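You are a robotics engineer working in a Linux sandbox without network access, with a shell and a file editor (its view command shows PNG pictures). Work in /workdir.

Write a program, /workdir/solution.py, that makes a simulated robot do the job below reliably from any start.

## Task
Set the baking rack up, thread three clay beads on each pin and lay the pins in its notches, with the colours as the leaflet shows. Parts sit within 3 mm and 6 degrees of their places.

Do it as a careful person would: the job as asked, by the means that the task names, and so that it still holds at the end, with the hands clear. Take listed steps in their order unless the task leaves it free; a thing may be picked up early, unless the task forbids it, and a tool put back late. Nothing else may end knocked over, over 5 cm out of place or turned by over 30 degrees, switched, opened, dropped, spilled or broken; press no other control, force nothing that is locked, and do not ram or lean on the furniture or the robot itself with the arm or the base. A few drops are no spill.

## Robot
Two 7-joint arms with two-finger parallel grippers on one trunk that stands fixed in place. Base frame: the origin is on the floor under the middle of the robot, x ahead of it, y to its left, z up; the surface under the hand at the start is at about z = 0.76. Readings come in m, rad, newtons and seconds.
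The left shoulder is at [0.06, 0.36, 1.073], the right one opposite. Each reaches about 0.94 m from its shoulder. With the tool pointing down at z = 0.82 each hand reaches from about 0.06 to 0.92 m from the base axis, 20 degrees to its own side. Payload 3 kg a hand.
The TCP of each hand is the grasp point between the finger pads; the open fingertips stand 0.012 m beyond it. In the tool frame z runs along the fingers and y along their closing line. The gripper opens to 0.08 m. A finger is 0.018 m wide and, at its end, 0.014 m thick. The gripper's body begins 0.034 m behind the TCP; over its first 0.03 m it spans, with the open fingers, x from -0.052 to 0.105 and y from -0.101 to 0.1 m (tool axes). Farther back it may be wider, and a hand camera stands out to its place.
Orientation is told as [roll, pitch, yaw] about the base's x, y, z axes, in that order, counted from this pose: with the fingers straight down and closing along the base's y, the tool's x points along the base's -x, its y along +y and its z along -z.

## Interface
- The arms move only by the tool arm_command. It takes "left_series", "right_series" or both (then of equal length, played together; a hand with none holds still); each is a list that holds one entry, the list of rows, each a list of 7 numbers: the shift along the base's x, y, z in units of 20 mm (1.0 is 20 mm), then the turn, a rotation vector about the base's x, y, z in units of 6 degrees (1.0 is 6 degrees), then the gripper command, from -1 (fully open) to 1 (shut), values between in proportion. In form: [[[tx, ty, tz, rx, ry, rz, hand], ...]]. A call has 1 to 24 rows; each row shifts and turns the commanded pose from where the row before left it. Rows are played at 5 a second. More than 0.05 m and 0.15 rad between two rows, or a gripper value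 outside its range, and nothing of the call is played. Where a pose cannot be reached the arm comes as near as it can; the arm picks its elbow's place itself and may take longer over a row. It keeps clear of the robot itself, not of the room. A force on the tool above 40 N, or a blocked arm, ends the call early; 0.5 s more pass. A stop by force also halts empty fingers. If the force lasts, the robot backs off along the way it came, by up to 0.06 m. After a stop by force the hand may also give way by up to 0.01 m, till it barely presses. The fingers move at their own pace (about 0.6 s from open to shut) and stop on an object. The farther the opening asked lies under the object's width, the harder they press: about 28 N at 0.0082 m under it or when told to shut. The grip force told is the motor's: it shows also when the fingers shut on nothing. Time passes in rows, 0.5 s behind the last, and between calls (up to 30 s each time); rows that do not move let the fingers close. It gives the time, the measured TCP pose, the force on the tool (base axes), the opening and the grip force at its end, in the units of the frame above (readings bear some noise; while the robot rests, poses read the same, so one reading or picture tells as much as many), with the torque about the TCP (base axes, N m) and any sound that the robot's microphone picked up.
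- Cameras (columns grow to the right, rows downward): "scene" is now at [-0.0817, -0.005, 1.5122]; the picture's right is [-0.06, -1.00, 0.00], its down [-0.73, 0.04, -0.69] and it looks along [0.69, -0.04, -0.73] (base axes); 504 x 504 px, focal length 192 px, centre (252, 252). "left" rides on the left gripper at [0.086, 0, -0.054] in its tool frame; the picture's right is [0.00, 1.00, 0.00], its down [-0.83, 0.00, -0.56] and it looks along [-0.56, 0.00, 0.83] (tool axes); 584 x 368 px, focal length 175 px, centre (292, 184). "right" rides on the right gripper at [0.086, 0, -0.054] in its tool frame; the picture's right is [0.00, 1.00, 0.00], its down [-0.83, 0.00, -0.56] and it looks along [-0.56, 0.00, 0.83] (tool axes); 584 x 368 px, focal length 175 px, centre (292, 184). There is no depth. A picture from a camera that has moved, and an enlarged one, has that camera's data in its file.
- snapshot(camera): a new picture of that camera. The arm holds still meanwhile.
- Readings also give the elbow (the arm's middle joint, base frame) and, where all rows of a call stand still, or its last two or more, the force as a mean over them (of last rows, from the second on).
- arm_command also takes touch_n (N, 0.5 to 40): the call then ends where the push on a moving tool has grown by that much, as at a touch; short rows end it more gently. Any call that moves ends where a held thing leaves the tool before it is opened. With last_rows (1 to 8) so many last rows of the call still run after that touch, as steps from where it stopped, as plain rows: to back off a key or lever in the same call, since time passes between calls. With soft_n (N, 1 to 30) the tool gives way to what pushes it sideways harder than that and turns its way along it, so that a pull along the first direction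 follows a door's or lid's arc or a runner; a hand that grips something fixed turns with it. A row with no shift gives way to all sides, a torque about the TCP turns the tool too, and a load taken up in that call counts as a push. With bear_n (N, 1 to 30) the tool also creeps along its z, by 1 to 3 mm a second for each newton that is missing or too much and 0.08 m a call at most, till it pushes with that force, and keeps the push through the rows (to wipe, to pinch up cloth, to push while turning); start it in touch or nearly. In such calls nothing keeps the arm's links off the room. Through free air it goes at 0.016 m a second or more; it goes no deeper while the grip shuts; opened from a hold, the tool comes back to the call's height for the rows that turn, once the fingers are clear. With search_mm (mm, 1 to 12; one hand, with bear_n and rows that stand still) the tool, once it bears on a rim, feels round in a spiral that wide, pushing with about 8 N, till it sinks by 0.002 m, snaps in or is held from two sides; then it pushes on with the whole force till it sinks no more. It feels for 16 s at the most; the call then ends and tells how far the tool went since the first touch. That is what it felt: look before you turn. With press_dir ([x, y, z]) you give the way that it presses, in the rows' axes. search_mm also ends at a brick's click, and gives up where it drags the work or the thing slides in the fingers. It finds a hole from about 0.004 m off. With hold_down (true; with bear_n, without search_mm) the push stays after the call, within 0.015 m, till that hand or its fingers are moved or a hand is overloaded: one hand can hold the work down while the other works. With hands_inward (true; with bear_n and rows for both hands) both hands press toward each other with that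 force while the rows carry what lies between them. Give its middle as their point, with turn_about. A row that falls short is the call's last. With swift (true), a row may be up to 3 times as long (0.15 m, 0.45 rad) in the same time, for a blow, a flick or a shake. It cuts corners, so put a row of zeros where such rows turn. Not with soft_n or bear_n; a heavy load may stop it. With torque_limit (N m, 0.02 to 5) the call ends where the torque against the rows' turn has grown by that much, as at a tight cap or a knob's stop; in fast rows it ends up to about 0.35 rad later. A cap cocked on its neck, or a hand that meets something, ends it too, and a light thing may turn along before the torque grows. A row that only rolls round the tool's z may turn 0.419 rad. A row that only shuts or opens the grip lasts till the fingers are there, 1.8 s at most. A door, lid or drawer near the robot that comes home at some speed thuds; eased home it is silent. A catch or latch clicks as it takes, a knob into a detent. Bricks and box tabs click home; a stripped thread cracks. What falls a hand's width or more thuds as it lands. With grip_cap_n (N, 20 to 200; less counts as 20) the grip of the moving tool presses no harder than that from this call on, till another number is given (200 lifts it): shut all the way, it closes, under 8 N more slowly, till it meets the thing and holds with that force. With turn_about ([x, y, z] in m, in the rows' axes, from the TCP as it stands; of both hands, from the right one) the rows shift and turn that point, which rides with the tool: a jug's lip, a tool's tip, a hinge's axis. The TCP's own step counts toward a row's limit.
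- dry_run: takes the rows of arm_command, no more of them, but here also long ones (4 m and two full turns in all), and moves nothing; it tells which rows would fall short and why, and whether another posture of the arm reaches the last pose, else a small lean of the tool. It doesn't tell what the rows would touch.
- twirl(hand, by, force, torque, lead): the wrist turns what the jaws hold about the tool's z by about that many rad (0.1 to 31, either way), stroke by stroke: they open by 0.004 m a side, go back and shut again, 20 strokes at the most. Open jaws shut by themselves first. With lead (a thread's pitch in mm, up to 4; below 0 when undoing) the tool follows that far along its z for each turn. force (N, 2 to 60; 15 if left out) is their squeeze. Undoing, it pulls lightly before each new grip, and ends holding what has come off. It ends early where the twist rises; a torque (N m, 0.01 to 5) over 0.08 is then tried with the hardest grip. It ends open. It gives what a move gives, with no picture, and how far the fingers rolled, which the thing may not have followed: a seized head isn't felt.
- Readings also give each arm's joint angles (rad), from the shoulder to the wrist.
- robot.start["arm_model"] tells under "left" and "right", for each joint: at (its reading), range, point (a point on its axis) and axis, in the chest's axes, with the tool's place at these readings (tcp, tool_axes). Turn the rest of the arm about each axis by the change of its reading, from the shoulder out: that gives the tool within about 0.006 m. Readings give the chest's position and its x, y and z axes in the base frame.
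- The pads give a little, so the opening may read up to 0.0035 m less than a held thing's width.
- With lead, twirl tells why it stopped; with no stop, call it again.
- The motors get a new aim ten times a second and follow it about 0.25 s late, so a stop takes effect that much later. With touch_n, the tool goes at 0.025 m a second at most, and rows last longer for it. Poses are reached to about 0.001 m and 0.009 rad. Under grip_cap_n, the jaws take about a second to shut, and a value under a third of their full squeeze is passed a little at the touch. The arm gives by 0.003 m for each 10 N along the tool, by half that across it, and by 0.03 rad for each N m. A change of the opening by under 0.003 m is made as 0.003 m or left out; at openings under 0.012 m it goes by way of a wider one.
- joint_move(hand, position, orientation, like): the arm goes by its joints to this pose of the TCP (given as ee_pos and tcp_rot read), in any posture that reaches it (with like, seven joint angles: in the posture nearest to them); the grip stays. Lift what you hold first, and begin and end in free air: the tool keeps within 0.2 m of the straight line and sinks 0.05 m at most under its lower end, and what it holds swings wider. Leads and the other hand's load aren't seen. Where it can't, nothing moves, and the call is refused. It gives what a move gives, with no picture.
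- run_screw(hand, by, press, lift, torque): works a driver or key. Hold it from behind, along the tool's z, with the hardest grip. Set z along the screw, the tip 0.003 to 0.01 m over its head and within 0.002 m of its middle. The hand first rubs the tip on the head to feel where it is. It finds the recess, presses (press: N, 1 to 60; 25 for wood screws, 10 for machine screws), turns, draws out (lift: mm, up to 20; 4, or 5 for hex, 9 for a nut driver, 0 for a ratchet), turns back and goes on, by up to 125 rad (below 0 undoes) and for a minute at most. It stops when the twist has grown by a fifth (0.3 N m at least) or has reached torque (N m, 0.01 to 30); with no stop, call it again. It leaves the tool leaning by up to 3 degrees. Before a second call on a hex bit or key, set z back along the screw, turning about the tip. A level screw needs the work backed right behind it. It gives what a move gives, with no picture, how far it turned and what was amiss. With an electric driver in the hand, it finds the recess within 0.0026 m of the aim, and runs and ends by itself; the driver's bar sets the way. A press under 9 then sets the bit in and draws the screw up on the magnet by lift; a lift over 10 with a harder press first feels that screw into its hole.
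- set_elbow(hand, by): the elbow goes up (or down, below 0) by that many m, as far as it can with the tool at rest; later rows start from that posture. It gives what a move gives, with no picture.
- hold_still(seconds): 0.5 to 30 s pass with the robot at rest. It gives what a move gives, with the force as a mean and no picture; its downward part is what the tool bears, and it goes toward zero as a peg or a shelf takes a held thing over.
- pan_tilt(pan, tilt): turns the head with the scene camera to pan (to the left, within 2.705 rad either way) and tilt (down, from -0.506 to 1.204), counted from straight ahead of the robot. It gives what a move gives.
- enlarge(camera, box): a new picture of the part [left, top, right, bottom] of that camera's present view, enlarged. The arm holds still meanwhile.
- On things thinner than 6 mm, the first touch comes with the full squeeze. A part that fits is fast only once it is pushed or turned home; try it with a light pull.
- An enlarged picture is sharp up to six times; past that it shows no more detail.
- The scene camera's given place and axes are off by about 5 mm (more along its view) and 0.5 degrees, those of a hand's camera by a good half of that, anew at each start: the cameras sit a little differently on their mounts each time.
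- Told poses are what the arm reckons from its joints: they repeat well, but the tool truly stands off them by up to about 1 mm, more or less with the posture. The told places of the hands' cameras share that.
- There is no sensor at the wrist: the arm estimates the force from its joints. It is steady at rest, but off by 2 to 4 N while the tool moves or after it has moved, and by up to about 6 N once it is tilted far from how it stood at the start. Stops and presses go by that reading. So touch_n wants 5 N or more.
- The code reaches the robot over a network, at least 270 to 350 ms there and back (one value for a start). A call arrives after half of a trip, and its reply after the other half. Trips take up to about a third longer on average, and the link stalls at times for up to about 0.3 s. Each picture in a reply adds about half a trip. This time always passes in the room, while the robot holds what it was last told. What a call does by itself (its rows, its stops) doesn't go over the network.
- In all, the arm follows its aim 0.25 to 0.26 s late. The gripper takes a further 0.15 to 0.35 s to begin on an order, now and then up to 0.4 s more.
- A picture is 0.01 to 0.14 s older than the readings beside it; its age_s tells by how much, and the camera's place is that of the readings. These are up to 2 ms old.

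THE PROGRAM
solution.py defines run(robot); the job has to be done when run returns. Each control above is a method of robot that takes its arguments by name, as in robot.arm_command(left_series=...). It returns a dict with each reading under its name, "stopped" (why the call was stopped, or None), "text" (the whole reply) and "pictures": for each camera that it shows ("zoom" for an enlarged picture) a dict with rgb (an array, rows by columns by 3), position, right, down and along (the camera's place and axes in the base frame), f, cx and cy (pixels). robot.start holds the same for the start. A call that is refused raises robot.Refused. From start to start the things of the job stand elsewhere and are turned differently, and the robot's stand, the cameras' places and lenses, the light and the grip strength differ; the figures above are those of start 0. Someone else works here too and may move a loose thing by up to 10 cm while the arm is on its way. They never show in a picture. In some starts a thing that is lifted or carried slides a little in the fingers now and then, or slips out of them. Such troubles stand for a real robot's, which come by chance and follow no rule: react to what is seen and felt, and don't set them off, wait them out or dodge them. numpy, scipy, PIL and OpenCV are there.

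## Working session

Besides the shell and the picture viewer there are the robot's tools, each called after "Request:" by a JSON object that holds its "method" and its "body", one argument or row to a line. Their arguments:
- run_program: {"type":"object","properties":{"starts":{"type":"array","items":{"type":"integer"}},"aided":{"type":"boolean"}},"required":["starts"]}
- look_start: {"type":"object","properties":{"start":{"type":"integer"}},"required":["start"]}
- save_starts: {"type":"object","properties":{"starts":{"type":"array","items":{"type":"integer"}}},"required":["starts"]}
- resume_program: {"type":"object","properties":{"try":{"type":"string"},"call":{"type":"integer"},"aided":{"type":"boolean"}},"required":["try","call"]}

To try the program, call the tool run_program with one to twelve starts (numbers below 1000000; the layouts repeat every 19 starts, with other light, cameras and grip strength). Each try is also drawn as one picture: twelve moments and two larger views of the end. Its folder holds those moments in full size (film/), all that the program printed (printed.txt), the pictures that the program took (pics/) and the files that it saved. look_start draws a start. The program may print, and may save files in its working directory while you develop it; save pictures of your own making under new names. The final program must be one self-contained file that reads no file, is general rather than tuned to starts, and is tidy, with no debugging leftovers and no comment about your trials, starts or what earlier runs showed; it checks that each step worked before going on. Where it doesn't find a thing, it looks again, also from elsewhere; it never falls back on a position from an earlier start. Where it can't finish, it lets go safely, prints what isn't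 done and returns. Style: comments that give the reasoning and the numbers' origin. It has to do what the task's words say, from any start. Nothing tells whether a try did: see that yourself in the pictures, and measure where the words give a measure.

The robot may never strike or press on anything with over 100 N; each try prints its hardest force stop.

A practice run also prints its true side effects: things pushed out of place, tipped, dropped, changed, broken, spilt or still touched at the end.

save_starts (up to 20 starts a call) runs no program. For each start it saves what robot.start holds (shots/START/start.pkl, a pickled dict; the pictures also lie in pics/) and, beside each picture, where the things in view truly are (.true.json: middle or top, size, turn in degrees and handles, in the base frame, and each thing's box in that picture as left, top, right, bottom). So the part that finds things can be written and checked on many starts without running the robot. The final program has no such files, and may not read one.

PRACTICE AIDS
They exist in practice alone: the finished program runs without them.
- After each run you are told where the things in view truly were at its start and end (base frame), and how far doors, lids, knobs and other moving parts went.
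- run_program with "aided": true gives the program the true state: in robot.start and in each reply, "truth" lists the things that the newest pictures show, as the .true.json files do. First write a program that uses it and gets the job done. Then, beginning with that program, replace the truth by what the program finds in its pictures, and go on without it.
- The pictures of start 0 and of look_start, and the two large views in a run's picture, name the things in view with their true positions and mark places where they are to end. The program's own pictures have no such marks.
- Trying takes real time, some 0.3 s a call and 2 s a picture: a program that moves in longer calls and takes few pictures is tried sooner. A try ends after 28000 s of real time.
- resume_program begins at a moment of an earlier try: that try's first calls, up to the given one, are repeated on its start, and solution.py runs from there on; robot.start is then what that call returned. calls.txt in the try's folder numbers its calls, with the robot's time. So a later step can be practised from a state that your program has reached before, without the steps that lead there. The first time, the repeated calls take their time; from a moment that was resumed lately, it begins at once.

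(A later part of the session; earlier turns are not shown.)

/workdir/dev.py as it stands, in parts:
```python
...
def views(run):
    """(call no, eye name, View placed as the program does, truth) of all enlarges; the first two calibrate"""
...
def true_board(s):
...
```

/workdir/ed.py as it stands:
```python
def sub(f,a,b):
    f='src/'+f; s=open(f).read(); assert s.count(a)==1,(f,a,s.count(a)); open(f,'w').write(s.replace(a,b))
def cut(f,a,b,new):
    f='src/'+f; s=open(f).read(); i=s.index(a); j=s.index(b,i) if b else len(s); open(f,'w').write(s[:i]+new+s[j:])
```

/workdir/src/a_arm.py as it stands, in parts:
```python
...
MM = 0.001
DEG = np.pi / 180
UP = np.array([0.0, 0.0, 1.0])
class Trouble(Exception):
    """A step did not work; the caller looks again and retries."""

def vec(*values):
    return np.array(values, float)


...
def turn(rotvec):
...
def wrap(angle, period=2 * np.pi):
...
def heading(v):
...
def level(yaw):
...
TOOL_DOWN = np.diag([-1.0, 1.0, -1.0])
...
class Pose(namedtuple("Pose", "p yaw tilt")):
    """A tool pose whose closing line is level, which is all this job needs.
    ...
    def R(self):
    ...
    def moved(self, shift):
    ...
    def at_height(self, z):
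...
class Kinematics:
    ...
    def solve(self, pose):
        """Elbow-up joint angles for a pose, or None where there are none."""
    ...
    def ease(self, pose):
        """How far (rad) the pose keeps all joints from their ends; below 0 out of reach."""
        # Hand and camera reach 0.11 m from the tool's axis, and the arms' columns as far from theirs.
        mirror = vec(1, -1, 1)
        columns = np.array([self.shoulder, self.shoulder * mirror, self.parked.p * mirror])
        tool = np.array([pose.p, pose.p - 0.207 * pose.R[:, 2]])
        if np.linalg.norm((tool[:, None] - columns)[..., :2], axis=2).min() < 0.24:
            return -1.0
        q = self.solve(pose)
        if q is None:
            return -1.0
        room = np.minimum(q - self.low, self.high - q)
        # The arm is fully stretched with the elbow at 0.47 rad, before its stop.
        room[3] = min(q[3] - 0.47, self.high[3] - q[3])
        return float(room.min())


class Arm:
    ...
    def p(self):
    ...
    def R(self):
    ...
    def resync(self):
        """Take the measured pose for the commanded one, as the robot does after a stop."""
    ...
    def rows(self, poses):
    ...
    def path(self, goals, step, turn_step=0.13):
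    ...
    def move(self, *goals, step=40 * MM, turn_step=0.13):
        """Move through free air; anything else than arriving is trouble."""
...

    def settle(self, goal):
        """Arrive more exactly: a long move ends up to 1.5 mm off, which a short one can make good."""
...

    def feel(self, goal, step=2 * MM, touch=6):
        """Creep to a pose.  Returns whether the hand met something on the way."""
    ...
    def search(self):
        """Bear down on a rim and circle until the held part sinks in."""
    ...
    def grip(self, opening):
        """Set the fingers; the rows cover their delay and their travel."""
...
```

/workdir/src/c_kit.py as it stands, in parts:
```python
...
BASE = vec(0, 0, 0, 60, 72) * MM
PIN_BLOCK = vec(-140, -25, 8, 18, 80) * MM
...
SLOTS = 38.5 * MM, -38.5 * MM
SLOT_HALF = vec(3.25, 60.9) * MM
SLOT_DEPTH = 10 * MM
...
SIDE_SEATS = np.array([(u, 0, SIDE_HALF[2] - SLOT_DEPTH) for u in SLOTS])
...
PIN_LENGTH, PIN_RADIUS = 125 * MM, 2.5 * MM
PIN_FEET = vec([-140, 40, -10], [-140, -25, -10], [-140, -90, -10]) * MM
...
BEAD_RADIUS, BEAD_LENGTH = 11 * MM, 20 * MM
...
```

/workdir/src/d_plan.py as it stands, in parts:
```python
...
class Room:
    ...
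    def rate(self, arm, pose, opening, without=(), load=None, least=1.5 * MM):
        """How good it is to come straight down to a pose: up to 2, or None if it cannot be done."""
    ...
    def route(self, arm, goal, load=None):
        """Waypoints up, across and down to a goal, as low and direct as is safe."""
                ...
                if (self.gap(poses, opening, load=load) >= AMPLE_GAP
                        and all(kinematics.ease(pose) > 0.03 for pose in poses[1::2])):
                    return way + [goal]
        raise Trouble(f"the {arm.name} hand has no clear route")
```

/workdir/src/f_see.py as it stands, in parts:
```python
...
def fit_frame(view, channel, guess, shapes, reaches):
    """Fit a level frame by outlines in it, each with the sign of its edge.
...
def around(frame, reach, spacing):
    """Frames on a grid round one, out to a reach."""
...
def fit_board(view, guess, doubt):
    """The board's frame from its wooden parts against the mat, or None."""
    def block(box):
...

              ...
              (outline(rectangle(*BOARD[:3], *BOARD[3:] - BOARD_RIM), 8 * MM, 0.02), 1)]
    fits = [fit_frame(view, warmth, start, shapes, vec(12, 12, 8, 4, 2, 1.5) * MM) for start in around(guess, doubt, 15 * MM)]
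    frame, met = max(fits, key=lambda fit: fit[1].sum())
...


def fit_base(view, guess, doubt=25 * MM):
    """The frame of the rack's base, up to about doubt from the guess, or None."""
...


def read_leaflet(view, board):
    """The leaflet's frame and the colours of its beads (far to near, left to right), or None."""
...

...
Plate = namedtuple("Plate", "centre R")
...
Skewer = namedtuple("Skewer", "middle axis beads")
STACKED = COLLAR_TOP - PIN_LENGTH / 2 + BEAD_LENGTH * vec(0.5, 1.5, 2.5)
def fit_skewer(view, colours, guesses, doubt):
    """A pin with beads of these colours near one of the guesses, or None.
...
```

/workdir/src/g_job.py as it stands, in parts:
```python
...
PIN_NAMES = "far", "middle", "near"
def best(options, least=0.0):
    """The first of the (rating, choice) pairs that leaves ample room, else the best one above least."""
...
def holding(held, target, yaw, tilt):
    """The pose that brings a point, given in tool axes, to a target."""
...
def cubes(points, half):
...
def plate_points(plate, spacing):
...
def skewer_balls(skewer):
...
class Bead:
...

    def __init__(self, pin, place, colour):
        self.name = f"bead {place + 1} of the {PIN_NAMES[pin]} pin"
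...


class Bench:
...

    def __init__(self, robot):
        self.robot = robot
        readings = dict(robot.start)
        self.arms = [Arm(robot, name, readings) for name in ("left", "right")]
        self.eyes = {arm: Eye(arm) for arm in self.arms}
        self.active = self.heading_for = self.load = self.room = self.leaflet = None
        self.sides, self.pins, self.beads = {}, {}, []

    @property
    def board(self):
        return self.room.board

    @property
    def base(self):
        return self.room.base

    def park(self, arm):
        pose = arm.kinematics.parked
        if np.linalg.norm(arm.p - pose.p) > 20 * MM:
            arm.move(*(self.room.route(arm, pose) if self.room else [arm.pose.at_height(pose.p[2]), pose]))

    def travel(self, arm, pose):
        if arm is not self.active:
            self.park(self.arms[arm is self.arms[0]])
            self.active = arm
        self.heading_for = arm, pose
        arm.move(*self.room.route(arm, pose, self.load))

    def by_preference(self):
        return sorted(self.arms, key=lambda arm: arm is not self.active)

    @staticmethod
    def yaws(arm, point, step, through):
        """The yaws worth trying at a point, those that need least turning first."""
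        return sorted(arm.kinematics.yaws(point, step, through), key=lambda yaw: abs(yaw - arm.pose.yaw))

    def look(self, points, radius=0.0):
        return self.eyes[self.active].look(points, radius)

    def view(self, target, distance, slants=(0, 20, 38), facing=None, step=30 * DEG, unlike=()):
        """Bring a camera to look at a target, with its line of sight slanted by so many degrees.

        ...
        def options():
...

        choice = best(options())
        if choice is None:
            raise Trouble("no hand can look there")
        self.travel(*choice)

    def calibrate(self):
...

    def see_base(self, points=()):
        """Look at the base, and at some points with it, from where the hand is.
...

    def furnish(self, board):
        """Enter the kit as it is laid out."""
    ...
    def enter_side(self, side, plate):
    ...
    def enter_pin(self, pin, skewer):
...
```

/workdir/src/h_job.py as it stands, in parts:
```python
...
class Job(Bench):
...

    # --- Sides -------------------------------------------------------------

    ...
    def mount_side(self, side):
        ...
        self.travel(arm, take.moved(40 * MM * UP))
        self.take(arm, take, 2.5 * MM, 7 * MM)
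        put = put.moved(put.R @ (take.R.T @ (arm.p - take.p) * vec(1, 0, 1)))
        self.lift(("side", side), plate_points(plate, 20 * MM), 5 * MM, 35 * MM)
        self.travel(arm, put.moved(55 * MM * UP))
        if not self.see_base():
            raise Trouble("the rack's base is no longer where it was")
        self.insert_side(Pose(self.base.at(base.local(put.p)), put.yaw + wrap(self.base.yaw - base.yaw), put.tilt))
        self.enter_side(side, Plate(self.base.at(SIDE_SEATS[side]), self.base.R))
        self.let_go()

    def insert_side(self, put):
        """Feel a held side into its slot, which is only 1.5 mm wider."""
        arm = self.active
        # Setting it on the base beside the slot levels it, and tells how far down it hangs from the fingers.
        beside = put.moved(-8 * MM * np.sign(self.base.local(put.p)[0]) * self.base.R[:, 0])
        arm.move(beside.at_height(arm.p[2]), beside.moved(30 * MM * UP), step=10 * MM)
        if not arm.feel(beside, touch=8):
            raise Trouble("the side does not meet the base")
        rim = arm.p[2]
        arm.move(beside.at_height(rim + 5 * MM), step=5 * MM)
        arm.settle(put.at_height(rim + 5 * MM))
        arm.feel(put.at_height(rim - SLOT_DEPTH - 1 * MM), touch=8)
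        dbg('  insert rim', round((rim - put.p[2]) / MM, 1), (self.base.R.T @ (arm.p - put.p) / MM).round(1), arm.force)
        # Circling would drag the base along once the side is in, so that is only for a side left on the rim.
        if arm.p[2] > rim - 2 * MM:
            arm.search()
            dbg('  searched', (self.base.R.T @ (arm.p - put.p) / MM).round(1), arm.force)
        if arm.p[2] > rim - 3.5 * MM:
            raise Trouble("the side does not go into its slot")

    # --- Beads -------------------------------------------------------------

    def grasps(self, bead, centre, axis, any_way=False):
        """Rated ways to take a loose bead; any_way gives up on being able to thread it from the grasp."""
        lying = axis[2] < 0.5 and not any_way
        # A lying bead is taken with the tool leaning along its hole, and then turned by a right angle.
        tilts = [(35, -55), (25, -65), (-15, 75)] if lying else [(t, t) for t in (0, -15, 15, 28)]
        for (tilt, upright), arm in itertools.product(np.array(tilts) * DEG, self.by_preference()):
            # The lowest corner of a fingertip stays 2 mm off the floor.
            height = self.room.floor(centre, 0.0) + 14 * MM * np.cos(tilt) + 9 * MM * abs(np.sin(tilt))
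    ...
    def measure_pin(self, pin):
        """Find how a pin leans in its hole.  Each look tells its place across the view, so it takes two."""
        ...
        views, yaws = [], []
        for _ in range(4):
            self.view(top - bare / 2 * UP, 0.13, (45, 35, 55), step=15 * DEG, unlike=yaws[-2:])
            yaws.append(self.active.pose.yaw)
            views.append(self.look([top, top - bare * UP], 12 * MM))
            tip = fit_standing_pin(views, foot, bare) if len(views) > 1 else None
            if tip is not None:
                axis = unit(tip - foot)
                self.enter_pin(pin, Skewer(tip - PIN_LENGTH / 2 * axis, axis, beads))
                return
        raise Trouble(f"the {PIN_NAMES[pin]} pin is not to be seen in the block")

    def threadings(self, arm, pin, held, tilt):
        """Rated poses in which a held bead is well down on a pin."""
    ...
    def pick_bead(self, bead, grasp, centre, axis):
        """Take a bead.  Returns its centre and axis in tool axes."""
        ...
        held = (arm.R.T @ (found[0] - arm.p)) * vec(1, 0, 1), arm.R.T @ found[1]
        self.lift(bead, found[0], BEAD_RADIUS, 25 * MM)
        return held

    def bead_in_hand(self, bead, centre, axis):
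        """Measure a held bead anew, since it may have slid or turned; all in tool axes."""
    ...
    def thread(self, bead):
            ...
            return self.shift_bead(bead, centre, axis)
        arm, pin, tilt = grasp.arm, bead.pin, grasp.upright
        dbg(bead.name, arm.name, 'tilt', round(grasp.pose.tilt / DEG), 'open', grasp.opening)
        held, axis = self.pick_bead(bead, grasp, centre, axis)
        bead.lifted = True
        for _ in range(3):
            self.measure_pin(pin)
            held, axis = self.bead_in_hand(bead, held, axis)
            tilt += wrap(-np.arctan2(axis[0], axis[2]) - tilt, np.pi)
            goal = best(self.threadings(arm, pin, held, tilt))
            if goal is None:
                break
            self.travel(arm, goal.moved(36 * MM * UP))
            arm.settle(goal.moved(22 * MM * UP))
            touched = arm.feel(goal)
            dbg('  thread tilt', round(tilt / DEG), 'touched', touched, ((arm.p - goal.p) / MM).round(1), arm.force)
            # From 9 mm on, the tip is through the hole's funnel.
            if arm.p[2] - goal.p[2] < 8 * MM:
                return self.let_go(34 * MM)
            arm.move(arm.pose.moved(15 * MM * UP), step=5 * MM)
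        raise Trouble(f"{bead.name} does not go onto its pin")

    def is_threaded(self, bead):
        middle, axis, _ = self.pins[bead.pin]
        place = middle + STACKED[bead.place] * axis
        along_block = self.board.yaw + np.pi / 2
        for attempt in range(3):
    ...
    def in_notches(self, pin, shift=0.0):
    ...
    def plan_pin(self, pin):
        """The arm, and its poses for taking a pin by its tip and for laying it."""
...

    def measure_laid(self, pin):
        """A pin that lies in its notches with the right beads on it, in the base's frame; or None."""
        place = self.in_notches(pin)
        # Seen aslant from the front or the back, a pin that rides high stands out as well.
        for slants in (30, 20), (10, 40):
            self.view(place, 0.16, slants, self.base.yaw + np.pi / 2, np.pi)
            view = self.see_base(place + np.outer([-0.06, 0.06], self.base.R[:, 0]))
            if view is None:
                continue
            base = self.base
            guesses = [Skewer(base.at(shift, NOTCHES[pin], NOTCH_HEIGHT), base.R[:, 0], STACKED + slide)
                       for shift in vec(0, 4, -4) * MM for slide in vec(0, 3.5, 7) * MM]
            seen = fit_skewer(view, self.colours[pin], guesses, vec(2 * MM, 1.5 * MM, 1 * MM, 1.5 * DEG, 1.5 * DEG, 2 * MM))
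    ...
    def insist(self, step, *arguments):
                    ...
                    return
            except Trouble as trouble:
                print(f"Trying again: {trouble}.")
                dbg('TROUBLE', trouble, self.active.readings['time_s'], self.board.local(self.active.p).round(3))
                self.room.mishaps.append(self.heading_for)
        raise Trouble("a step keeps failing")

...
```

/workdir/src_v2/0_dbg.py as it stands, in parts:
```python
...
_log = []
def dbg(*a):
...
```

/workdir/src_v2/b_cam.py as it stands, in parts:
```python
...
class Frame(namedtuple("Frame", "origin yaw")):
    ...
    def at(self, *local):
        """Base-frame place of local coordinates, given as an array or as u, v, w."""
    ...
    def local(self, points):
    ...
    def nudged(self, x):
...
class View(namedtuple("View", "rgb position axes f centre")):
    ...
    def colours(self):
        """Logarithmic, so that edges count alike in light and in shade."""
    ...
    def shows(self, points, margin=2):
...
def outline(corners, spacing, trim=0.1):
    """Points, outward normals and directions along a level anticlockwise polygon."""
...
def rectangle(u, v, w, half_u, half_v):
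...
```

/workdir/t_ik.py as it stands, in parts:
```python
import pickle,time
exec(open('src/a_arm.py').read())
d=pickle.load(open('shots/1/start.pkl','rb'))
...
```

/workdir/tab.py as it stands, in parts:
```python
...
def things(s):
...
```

```bash
cd /workdir; python3 - <<'E'
from ed import *
F='a_arm.py'
cut(F,'        # Hand and camera reach','        q = self.solve(pose)\n        if q is None:\n            return -1.0','''        # The robot keeps hand and wrist about this far from its own column, and farther from the other arm.
        mirror = vec(1, -1, 1)
        columns = np.array([self.shoulder, self.shoulder * mirror, self.parked.p * mirror])
        tool = np.array([pose.p, pose.p - 0.207 * pose.R[:, 2]])
        if (np.linalg.norm((tool[:, None] - columns)[..., :2], axis=2) < vec(0.22, 0.29, 0.29)).any():
            return -1.0
''')
sub(F,'''    def settle(self, goal):''','''    def can_follow(self, goals):
        """Whether the robot, which also keeps clear of itself, can move through these poses."""
        reply = self.robot.dry_run(**self.rows(self.path(goals, 0.25, 0.7)[:24]))
        if "would fall short" in reply["text"]: dbg('  dry', reply["text"][:110])
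        return "would fall short" not in reply["text"]

    @property
    def twisted(self):
        """Over many moves the elbow drifts aside, while all plans count on its being up."""
        planned = self.kinematics.solve(self.pose)
        return planned is not None and np.abs(self.readings[self.name + "_joint angles"] - planned).max() > 1.0

    def untwist(self):
        """Take the planned posture at the present pose; the hand swings, so it has to be far from everything."""
        orientation = Rotation.from_matrix(self.pose.R @ TOOL_DOWN).as_euler("xyz")
        dbg('  untwist', self.name, np.round(self.readings[self.name + "_joint angles"], 1))
        self.readings.update(self.robot.joint_move(hand=self.name, position=self.pose.p.tolist(),
                                                   orientation=orientation.tolist(),
                                                   like=self.kinematics.solve(self.pose).tolist()))
        self.resync()

    def settle(self, goal):''')
F='d_plan.py'
sub(F,'''                        and all(kinematics.ease(pose) > 0.03 for pose in poses[1::2])):
''','''                        and all(kinematics.ease(pose) > 0.03 for pose in poses[2::2])
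                        and arm.can_follow(way + [goal])):
''')
F='f_see.py'
sub(F,'vec(12, 12, 8, 4, 2, 1.5) * MM) for start in around(guess, doubt, 15 * MM)]','vec(12, 12, 8, 6, 6) * MM) for start in around(guess, doubt, 15 * MM)]')
cut(F,'def fit_base','def read_leaflet','''def fit_base(view, guess, doubt=0.0):
    """The frame of the rack's base, up to 4 mm or about doubt from the guess; or None."""
    rim = outline(rectangle(*BASE), 5 * MM)
    ends, flanks = rim[:, rim[1, :, 1] != 0], rim[:, rim[1, :, 0] != 0]
    slots = np.concatenate([outline(rectangle(u, 0, 0, *SLOT_HALF), 6 * MM, 0.15) for u in SLOTS], 1)
    channel = np.log(view.brightness + 0.1)
    # The slots look alike and would catch a rough guess wrongly, so the rim goes first.
    starts = [guess] + [fit_frame(view, channel, start, [(rim, -1)], vec(20, 20, 12, 7, 4) * MM)[0]
                        for start in around(guess, doubt, 25 * MM) if doubt]
    # The base is bare metal, which may mirror the dark hand: close up, edges of either sign count.
    fits = [fit_frame(view, channel, start, [(ends, 0), (flanks, 0), (slots, 0)], vec(4, 3, 2, 1, 1) * MM)
            for start in starts]
    frame, met = max(fits, key=lambda fit: fit[1].sum())
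    dbg('   base fit', met.round(2))
    return frame if met[:2].min() > 0.2 and met.mean() > 0.4 else None


''')
F='g_job.py'
cut(F,'    def park(','    def by_preference','''    def park(self, arm):
        pose = arm.kinematics.parked
        if np.linalg.norm(arm.p - pose.p) > 20 * MM:
            arm.move(*(self.room.route(arm, pose) if self.room else [arm.pose.at_height(pose.p[2]), pose]))
            arm.untwist()

    def travel(self, arm, pose):
        if arm is not self.active:
            self.park(self.arms[arm is self.arms[0]])
            self.active = arm
        if self.load is None and arm.twisted:
            self.park(arm)
        self.heading_for = arm, pose
        arm.move(*self.room.route(arm, pose, self.load))

''')
sub(F,'''        choice = best(options())
        if choice is None:
            raise Trouble("no hand can look there")
        self.travel(*choice)
''','''        for _ in range(4):
            choice = best(options())
            if choice is None:
                break
            try:
                return self.travel(*choice)
            except NoRoute:
                self.room.mishaps.append(choice)
        raise Trouble("no hand can look there")
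''')
sub('a_arm.py','''def vec(*values):''','''class NoRoute(Trouble):
    """A hand cannot get to a pose, and has not set out for it."""


def vec(*values):''')
sub('d_plan.py','raise Trouble(f"the {arm.name} hand has no clear route")','raise NoRoute(f"the {arm.name} hand has no clear route")')
cut(F,'    def see_base','    def furnish','''    def see_base(self, points=(), doubt=0.0):
        """Look at the base, and at some points with it.  Returns the picture if the base is found in it."""
        view = self.look(np.r_[self.base.at(rectangle(*BASE)), np.reshape(points, (-1, 3))], 12 * MM + doubt)
        base = fit_base(view, self.base, doubt)
        if base is None:
            return None
        dbg('  base', (self.board.local(base.origin) / MM).round(1), round((base.yaw - self.board.yaw) / DEG, 1))
        self.room.base = base
        return view

    def find_base(self):
        """The base is loose, so it is looked up whenever something is to go on it."""
        for slants in (0, 20, 38), (20, 0, 38), (38, 20):
            self.view(self.base.origin, 0.2, slants)
            if self.see_base(doubt=25 * MM):
                return
            self.view(self.base.origin, 0.3, slants)
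            self.see_base(doubt=0.125)
        raise Trouble("the rack's base is not to be found")

    def hover(self, pose, points=lambda: ()):
        """Bring a held part over the base, to a pose in its frame, and look at both from there."""
        for last in False, True:
            self.travel(self.active, Pose(self.base.at(pose.p), self.base.yaw + pose.yaw, pose.tilt))
            view = self.see_base(points())
            if view or last:
                return view
            # From here much of the base is hidden; whether it has been moved shows only from above.
            self.find_base()

''')
E
grep -n "def carry_pin" -A62 src/h_job.py | head -5
```

```text
337:    def carry_pin(self, pin):
338-        """Take a threaded pin by its tip, turn it level and lay it in its notches."""
339-        arm, take, put = self.plan_pin(pin)
340-        dbg('pin', pin, arm.name, round(take.tilt / DEG))
341-        middle, axis, _ = self.pins[pin]
```

```bash
cd /workdir; python3 - <<'E'
from ed import *
F='g_job.py'
cut(F,'    def see_base','    def find_base','''    def see_base(self, doubt=0.0):
        """Look for the base from where the hand is.  Returns whether it was found."""
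        base = fit_base(self.look(self.base.at(rectangle(*BASE)), 12 * MM + doubt), self.base, doubt)
        if base:
            dbg('  base', (self.board.local(base.origin) / MM).round(1), round((base.yaw - self.board.yaw) / DEG, 1))
            self.room.base = base
        return base is not None

''')
cut(F,'    def hover','    def furnish','''    def hover(self, base, pose, rise):
        """Bring a held part over a pose that was planned with the base at some place.

        Returns that pose for where the base is seen from there.
        """
        def carried():
            return Pose(self.base.at(base.local(pose.p)), pose.yaw + wrap(self.base.yaw - base.yaw), pose.tilt)

        self.travel(self.active, carried().moved(rise * UP))
        if not self.see_base():
            # From here much of the base is hidden; whether it has been moved shows only from above.
            self.find_base()
            self.travel(self.active, carried().moved(rise * UP))
            self.see_base()
        return carried()

''')
F='h_job.py'
cut(F,'    def __init__','    # --- Sides','''    def __init__(self, robot):
        super().__init__(robot)
        self.opened_to = None       # set while the fingers are round a part
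        self.put_back = None        # how to return the part that the hand has lifted
        self.mounted, self.lifted, self.laid = set(), set(), set()

    def take(self, arm, pose, least, most):
        """Come down round a part with open fingers, and grip it."""
        self.opened_to = arm.opening
        arm.settle(pose.at_height(arm.p[2]))
        if arm.feel(pose, step=4 * MM, touch=8):
            if arm.p[2] - pose.p[2] > 2 * MM:
                raise Trouble("the fingers met something on their way down")
            pose = pose.at_height(arm.p[2] + 1 * MM)
        arm.settle(pose)
        if not least < arm.grip(0.0) < most:
            raise Trouble(f"the fingers closed to {arm.width / MM:.1f} mm")

    def lift(self, name, points, radius, rise, put_back):
        """Draw a part straight up, slowly, since it may have to leave a slot or hole."""
        arm = self.active
        self.room.things.pop(name, None)
        self.load, self.put_back = cubes((points - arm.p) @ arm.R, radius), put_back
        arm.move(arm.pose.moved(rise * UP), step=5 * MM)

    def let_go(self, opening=None):
        arm = self.active
        arm.grip(opening or self.opened_to)
        self.load = self.opened_to = None
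        arm.move(arm.pose.moved(40 * MM * UP), step=15 * MM)

    def clear_hand(self):
        """After a step broke off: put back what the hand still holds, and come up."""
        if self.load is not None and self.active.holds:
            self.put_back()
        if self.opened_to:
            self.let_go()

    def note(self, trouble):
        print(f"Trying again: {trouble}.")
        dbg('TROUBLE', trouble, self.active.readings['time_s'], self.board.local(self.active.p).round(3))
        self.room.mishaps.append(self.heading_for)

    def deliver(self, action):
        """Try to put the held part in its place, three times if the hand still holds it."""
        for attempt in range(3):
            try:
                return action(attempt)
            except Trouble as trouble:
                if attempt == 2 or not self.active.holds:
                    raise
                self.note(trouble)
                self.active.move(self.active.pose.moved(20 * MM * UP), step=5 * MM)

''')
cut(F,'''        self.take(arm, take, 2.5 * MM, 7 * MM)''','    # --- Beads','''        self.take(arm, take, 2.5 * MM, 7 * MM)
        put = put.moved(put.R @ (take.R.T @ (arm.p - take.p) * vec(1, 0, 1)))
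        take = take._replace(p=arm.p)

        def put_back():
            self.travel(arm, take.moved(45 * MM * UP))
            self.insert_side(take)

        def seat_it(attempt):
            # If it has slid along in the fingers, the slot lies a little aside.
            aside = (0, 5, -5)[attempt] * MM * base.R[:, 1]
            self.insert_side(self.hover(base, put.moved(aside), 55 * MM))

        self.lift(("side", side), plate_points(plate, 20 * MM), 5 * MM, 35 * MM, put_back)
        self.deliver(seat_it)
        self.enter_side(side, Plate(self.base.at(SIDE_SEATS[side]), self.base.R))
        self.let_go()

    def insert_side(self, put):
        """Feel a held side into a slot, which is only 1.5 mm wider."""
        arm = self.active
        # Setting it down beside the slot levels it, and tells how far it hangs below the fingers.
        beside = put.moved(8 * MM * put.R[:, 1])
        arm.move(beside.at_height(arm.p[2]), beside.moved(30 * MM * UP), step=10 * MM)
        if not arm.feel(beside.moved(-3 * MM * UP), touch=8):
            raise Trouble("the side does not come down beside its slot")
        rim = arm.p[2]
        arm.move(beside.at_height(rim + 5 * MM), step=5 * MM)
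        arm.settle(put.at_height(rim + 5 * MM))
        arm.feel(put.at_height(rim - SLOT_DEPTH - 1 * MM), touch=8)
        dbg('  insert rim', round((rim - put.p[2]) / MM, 1), (self.base.R.T @ (arm.p - put.p) / MM).round(1), arm.force)
        # Circling would drag the base along once the side is in, so that is only for a side left on the rim.
        if arm.p[2] > rim - 2 * MM:
            arm.search()
            dbg('  searched', (self.base.R.T @ (arm.p - put.p) / MM).round(1), arm.force)
        if arm.p[2] > rim - 3.5 * MM:
            raise Trouble("the side does not go into its slot")

''')
sub(F,'''        self.lift(bead, found[0], BEAD_RADIUS, 25 * MM)
''','''        place = arm.pose

        def put_back():
            self.travel(arm, place.moved(25 * MM * UP))
            arm.feel(place)

        self.lift(bead, found[0], BEAD_RADIUS, 25 * MM, put_back)
''')
cut(F,'''        held, axis = self.pick_bead(bead, grasp, centre, axis)
        bead.lifted''','    def is_threaded','''        held, axis = self.pick_bead(bead, grasp, centre, axis)
        bead.lifted = True

        def slip_on(_):
            nonlocal held, axis
            self.measure_pin(pin)
            held, axis = self.bead_in_hand(bead, held, axis)
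            tilt = grasp.upright + wrap(-np.arctan2(axis[0], axis[2]) - grasp.upright, np.pi)
            goal = best(self.threadings(arm, pin, held, tilt))
            if goal is None:
                raise Trouble(f"the hand cannot hold {bead.name} over its pin")
            self.travel(arm, goal.moved(36 * MM * UP))
            arm.settle(goal.moved(22 * MM * UP))
            touched = arm.feel(goal)
            dbg('  thread tilt', round(tilt / DEG), 'touched', touched, ((arm.p - goal.p) / MM).round(1), arm.force)
            # From 9 mm on, the tip is through the hole's funnel.
            if arm.p[2] - goal.p[2] > 8 * MM:
                raise Trouble(f"{bead.name} does not go onto its pin")

        self.deliver(slip_on)
        self.let_go(34 * MM)

''')
sub(F,'''        arm, pin, tilt = grasp.arm, bead.pin, grasp.upright
''','''        arm, pin = grasp.arm, bead.pin
''')
cut(F,'    def carry_pin','    def measure_laid','''    def pin_in_hand(self, pin, held):
        """Measure a held pin anew, since it may have slid out a little or sagged; all in tool axes."""
        arm = self.active
        view = self.look(arm.p + skewer_balls(held)[:, :3] @ arm.R.T, 15 * MM)
        guesses = [Skewer(arm.p + R @ (held.middle - out * held.axis), R @ held.axis, held.beads)
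                   for R in (arm.R @ turn(vec(0, sag, 0)) for sag in vec(0, -7, -14, 7) * DEG)
                   for out in vec(0, 5, 10) * MM]
        seen = fit_skewer(view, self.colours[pin], guesses, vec(3 * MM, 1.5 * MM, 3 * MM, 1.5 * DEG, 4 * DEG, 0.5 * MM))
        if seen is None:
            raise Trouble(f"the {PIN_NAMES[pin]} pin is not to be seen in the hand")
        dbg('  pin in hand', ((arm.R.T @ (seen.middle - arm.p) - held.middle) / MM).round(1), ((arm.R.T @ seen.axis - held.axis) / DEG).round(1))
        return Skewer(arm.R.T @ (seen.middle - arm.p), arm.R.T @ seen.axis, seen.beads)

    def stand_pin(self, pin, held):
        """Put a held pin into its hole in the block."""
        arm, hole = self.active, self.board.at(PIN_FEET[pin])

        def pose(yaw, foot):
            return holding(held.middle - PIN_LENGTH / 2 * held.axis, foot, yaw, -np.arctan2(-held.axis[0], -held.axis[2]))

        yaw = best((self.room.rate(arm, pose(yaw, hole), 18 * MM, [("pin", pin)]), (yaw,))
                   for yaw in self.yaws(arm, hole, 15 * DEG, self.board.yaw))
        if yaw is None:
            raise Trouble(f"the hand cannot stand the {PIN_NAMES[pin]} pin in the block")
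        yaw, = yaw
        self.travel(arm, pose(yaw, hole + 45 * MM * UP))
        held = self.pin_in_hand(pin, held)
        depth = PIN_BLOCK[2] - PIN_FEET[pin, 2]
        # The pointed foot finds the hole from 1.6 mm off, so these tries cover 4 mm all round.
        for aside in [np.zeros(3)] + [2.5 * MM * level(k * 60 * DEG) for k in range(6)]:
            arm.settle(pose(yaw, hole + aside + (depth + 6 * MM) * UP))
            arm.feel(pose(yaw, hole + aside))
            dbg('  stand', ((arm.p - pose(yaw, hole).p) / MM).round(1))
            if arm.p[2] < pose(yaw, hole).p[2] + depth / 2:
                return self.enter_pin(pin, Skewer(hole + PIN_LENGTH / 2 * UP, UP, STACKED[:len(held.beads)]))
            arm.move(arm.pose.moved(6 * MM * UP), step=3 * MM)
        raise Trouble(f"the {PIN_NAMES[pin]} pin does not go into its hole")

    def carry_pin(self, pin):
        """Take a threaded pin by its tip, turn it level and lay it in its notches."""
        arm, take, put = self.plan_pin(pin)
        dbg('pin', pin, arm.name, round(take.tilt / DEG))
        base, (middle, axis, beads) = self.base, self.pins[pin]
        self.travel(arm, take.moved(35 * MM * UP))
        self.take(arm, take, 2 * MM, 7 * MM)
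        held = Skewer(arm.R.T @ (middle - arm.p), arm.R.T @ axis, beads)
        self.lifted.add(pin)

        def lay_it(_):
            nonlocal held
            self.hover(base, put, 35 * MM)
            held = self.pin_in_hand(pin, held)
            axis = arm.R @ held.axis
            yaw, tilt = arm.pose.yaw + wrap(self.base.yaw - heading(axis)), arm.pose.tilt + np.arcsin(axis[2])

            def pose(shift, rise):
                return holding(held.middle, self.in_notches(pin, shift) + rise * UP, yaw, tilt)

            # It goes down 3 mm to the right, where collar and beads have equal room, and slides home at the bottom.
            arm.settle(pose(3 * MM, 22 * MM))
            touched = arm.feel(pose(3 * MM, 1.5 * MM))
            if arm.p[2] > pose(3 * MM, 6 * MM).p[2]:
                raise Trouble(f"the {PIN_NAMES[pin]} pin does not go into its notches")
            arm.resync()
            arm.feel(pose(0.3 * MM, 0.5 * MM), step=1 * MM)
            dbg('  lay touched', touched, (self.base.R.T @ (arm.p - pose(0.3 * MM, 0.5 * MM).p) / MM).round(1), arm.force)

        self.lift(("pin", pin), skewer_balls(self.pins[pin])[:, :3], BEAD_RADIUS, 40 * MM, lambda: self.stand_pin(pin, held))
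        self.deliver(lay_it)
        self.enter_pin(pin, Skewer(self.in_notches(pin), self.base.R[:, 0], STACKED))
        self.let_go()

''')
cut(F,'''        place = self.in_notches(pin)
        # Seen aslant''','''            guesses = [Skewer(base.at(shift''','''        # Seen aslant from the front or the back, a pin that rides high stands out as well.
        for slants in (30, 20), (10, 40):
            self.view(self.in_notches(pin), 0.16, slants, self.base.yaw + np.pi / 2, np.pi)
            if not self.see_base():
                self.find_base()
                continue
            base = self.base
            view = self.look([self.in_notches(pin, way * PIN_LENGTH / 2) for way in (-1, 1)], 15 * MM)
''')
sub(F,'''            except Trouble as trouble:
                print(f"Trying again: {trouble}.")
                dbg('TROUBLE', trouble, self.active.readings['time_s'], self.board.local(self.active.p).round(3))
                self.room.mishaps.append(self.heading_for)
''','''            except Trouble as trouble:
                self.note(trouble)
''')
E
./mk.sh; cat > t1.py <<'E'
from dev import *
import dev
dev._quiet=True
rng=np.random.default_rng(0)
S=views('runs/021_start2'); B=true_board(2)
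F=fit_board(S[2].view,B.nudged(vec(.02,-.02,0,.03)),30*MM); print(dev._log[-1],B.local(F.origin),F.yaw-B.yaw)
for run,st in (('runs/021_start5',5),('runs/021_start9',9),('runs/021_start13',13),('runs/019_start3',3)):
    S=views(run); B=true_board(st)
    R=[];W=[]
    for s in S[2:]:
        if s.view.shows(B.at(rectangle(*BASE))).sum()>=3 and s.view.f/s.view.depth(B.origin)>1200 and s.view.depth(B.origin)<0.22 and len(R)<22:
            F=fit_base(s.view,B.nudged(np.r_[rng.uniform(-.002,.002,2),0,rng.uniform(-.01,.01)])); m=dev._log[-1][11:]
            R.append('%d%s%s'%(s.i,m,'' if F and np.abs(B.local(F.origin)).max()<.0025 else 'BAD' if F else 'NONE'))
            for k in range(4):
                F=fit_base(s.view,B.nudged(np.r_[rng.uniform(.01,.06)*level(rng.uniform(0,7)),0])); 
                if F and np.abs(B.local(F.origin)).max()>.003: W.append('%d%s'%(s.i,dev._log[-1][11:]))
    print(run,' '.join(R)); print('  wrong',len(R)*4,W)
E
python3 t1.py
```

```text
   board fit [0.8  0.97 1.  ] [-0.00006946  0.00165907 -0.00290153] -0.0014303843214760192
runs/021_start5 33 [1.   1.   0.97] 44 [0.75 0.93 0.57] 53 [0.94 1.   0.74] 57 [0.96 1.   0.8 ] 67 [0.9  0.57 0.32] 76 [0.88 1.   0.6 ] 78 [0.75 0.5  0.51] 344 [0.1  1.   0.52]NONE 362 [0.96 0.43 0.49] 372 [0.52 0.98 0.54] 385 [0.94 0.96 0.52] 388 [0.83 0.96 0.51] 406 [0.96 0.46 0.57] 416 [0.92 0.93 0.47] 431 [0.94 0.95 0.49] 434 [0.85 0.93 0.47] 454 [0.94 0.39 0.33] 468 [0.75 0.95 0.39] 471 [0.88 0.96 0.54] 490 [0.67 0.93 0.65] 495 [0.9  0.96 0.54] 518 [0.69 0.93 0.64]
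  wrong 88 ['76 [0.81 0.5  0.22]', '78 [0.69 0.59 0.  ]', '388 [0.85 0.89 0.24]', '416 [0.9  0.3  0.09]']
runs/021_start9 24 [1.   1.   0.99] 34 [0.83 1.   0.64] 43 [0.96 1.   0.76] 47 [0.94 1.   0.85] 58 [0.92 0.57 0.37] 67 [0.92 1.   0.59] 69 [0.81 0.5  0.52] 296 [0.92 1.   0.58] 313 [0.96 0.64 0.62] 321 [0.94 0.96 0.42] 338 [0.92 0.96 0.61] 352 [0.96 0.68 0.66] 361 [0.52 0.96 0.47] 374 [0.54 0.98 0.4 ] 376 [0.9  0.93 0.52] 394 [0.94 0.61 0.53] 403 [0.67 0.93 0.33]
  wrong 68 ['67 [0.92 0.29 0.27]']
runs/021_start13 40 [1. 1. 1.] 53 [0.77 0.89 0.59] 64 [0.96 1.   0.76] 68 [0.94 1.   0.77] 83 [0.6  0.45 0.45] 92 [0.88 1.   0.54] 310 [0.9  1.   0.52] 325 [0.96 0.45 0.45] 350 [0.88 0.98 0.55] 371 [0.92 0.7  0.51] 379 [0.54 1.   0.42] 393 [0.52 0.98 0.39] 395 [0.88 0.98 0.52] 408 [0.96 0.39 0.53] 416 [0.67 0.95 0.4 ] 429 [0.67 0.98 0.36]
  wrong 64 ['92 [0.83 0.54 0.23]', '350 [0.83 0.43 0.22]', '350 [0.33 0.83 0.39]', '416 [0.33 0.95 0.29]']
runs/019_start3 8 [1. 1. 1.] 35 [0.73 0.79 0.57] 92 [0.67 0.89 0.53] 114 [0.52 0.27 0.46] 172 [0.71 0.48 0.48] 208 [0.73 0.43 0.36] 465 [0.94 0.39 0.18]BAD 502 [0.96 0.46 0.46] 511 [0.62 0.98 0.59] 522 [0.54 0.98 0.59] 539 [0.92 0.38 0.25]BAD 546 [0.71 0.95 0.5 ] 558 [0.75 0.95 0.47]
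  wrong 52 ['539 [0.56 0.57 0.09]', '558 [0.67 0.29 0.35]']
```

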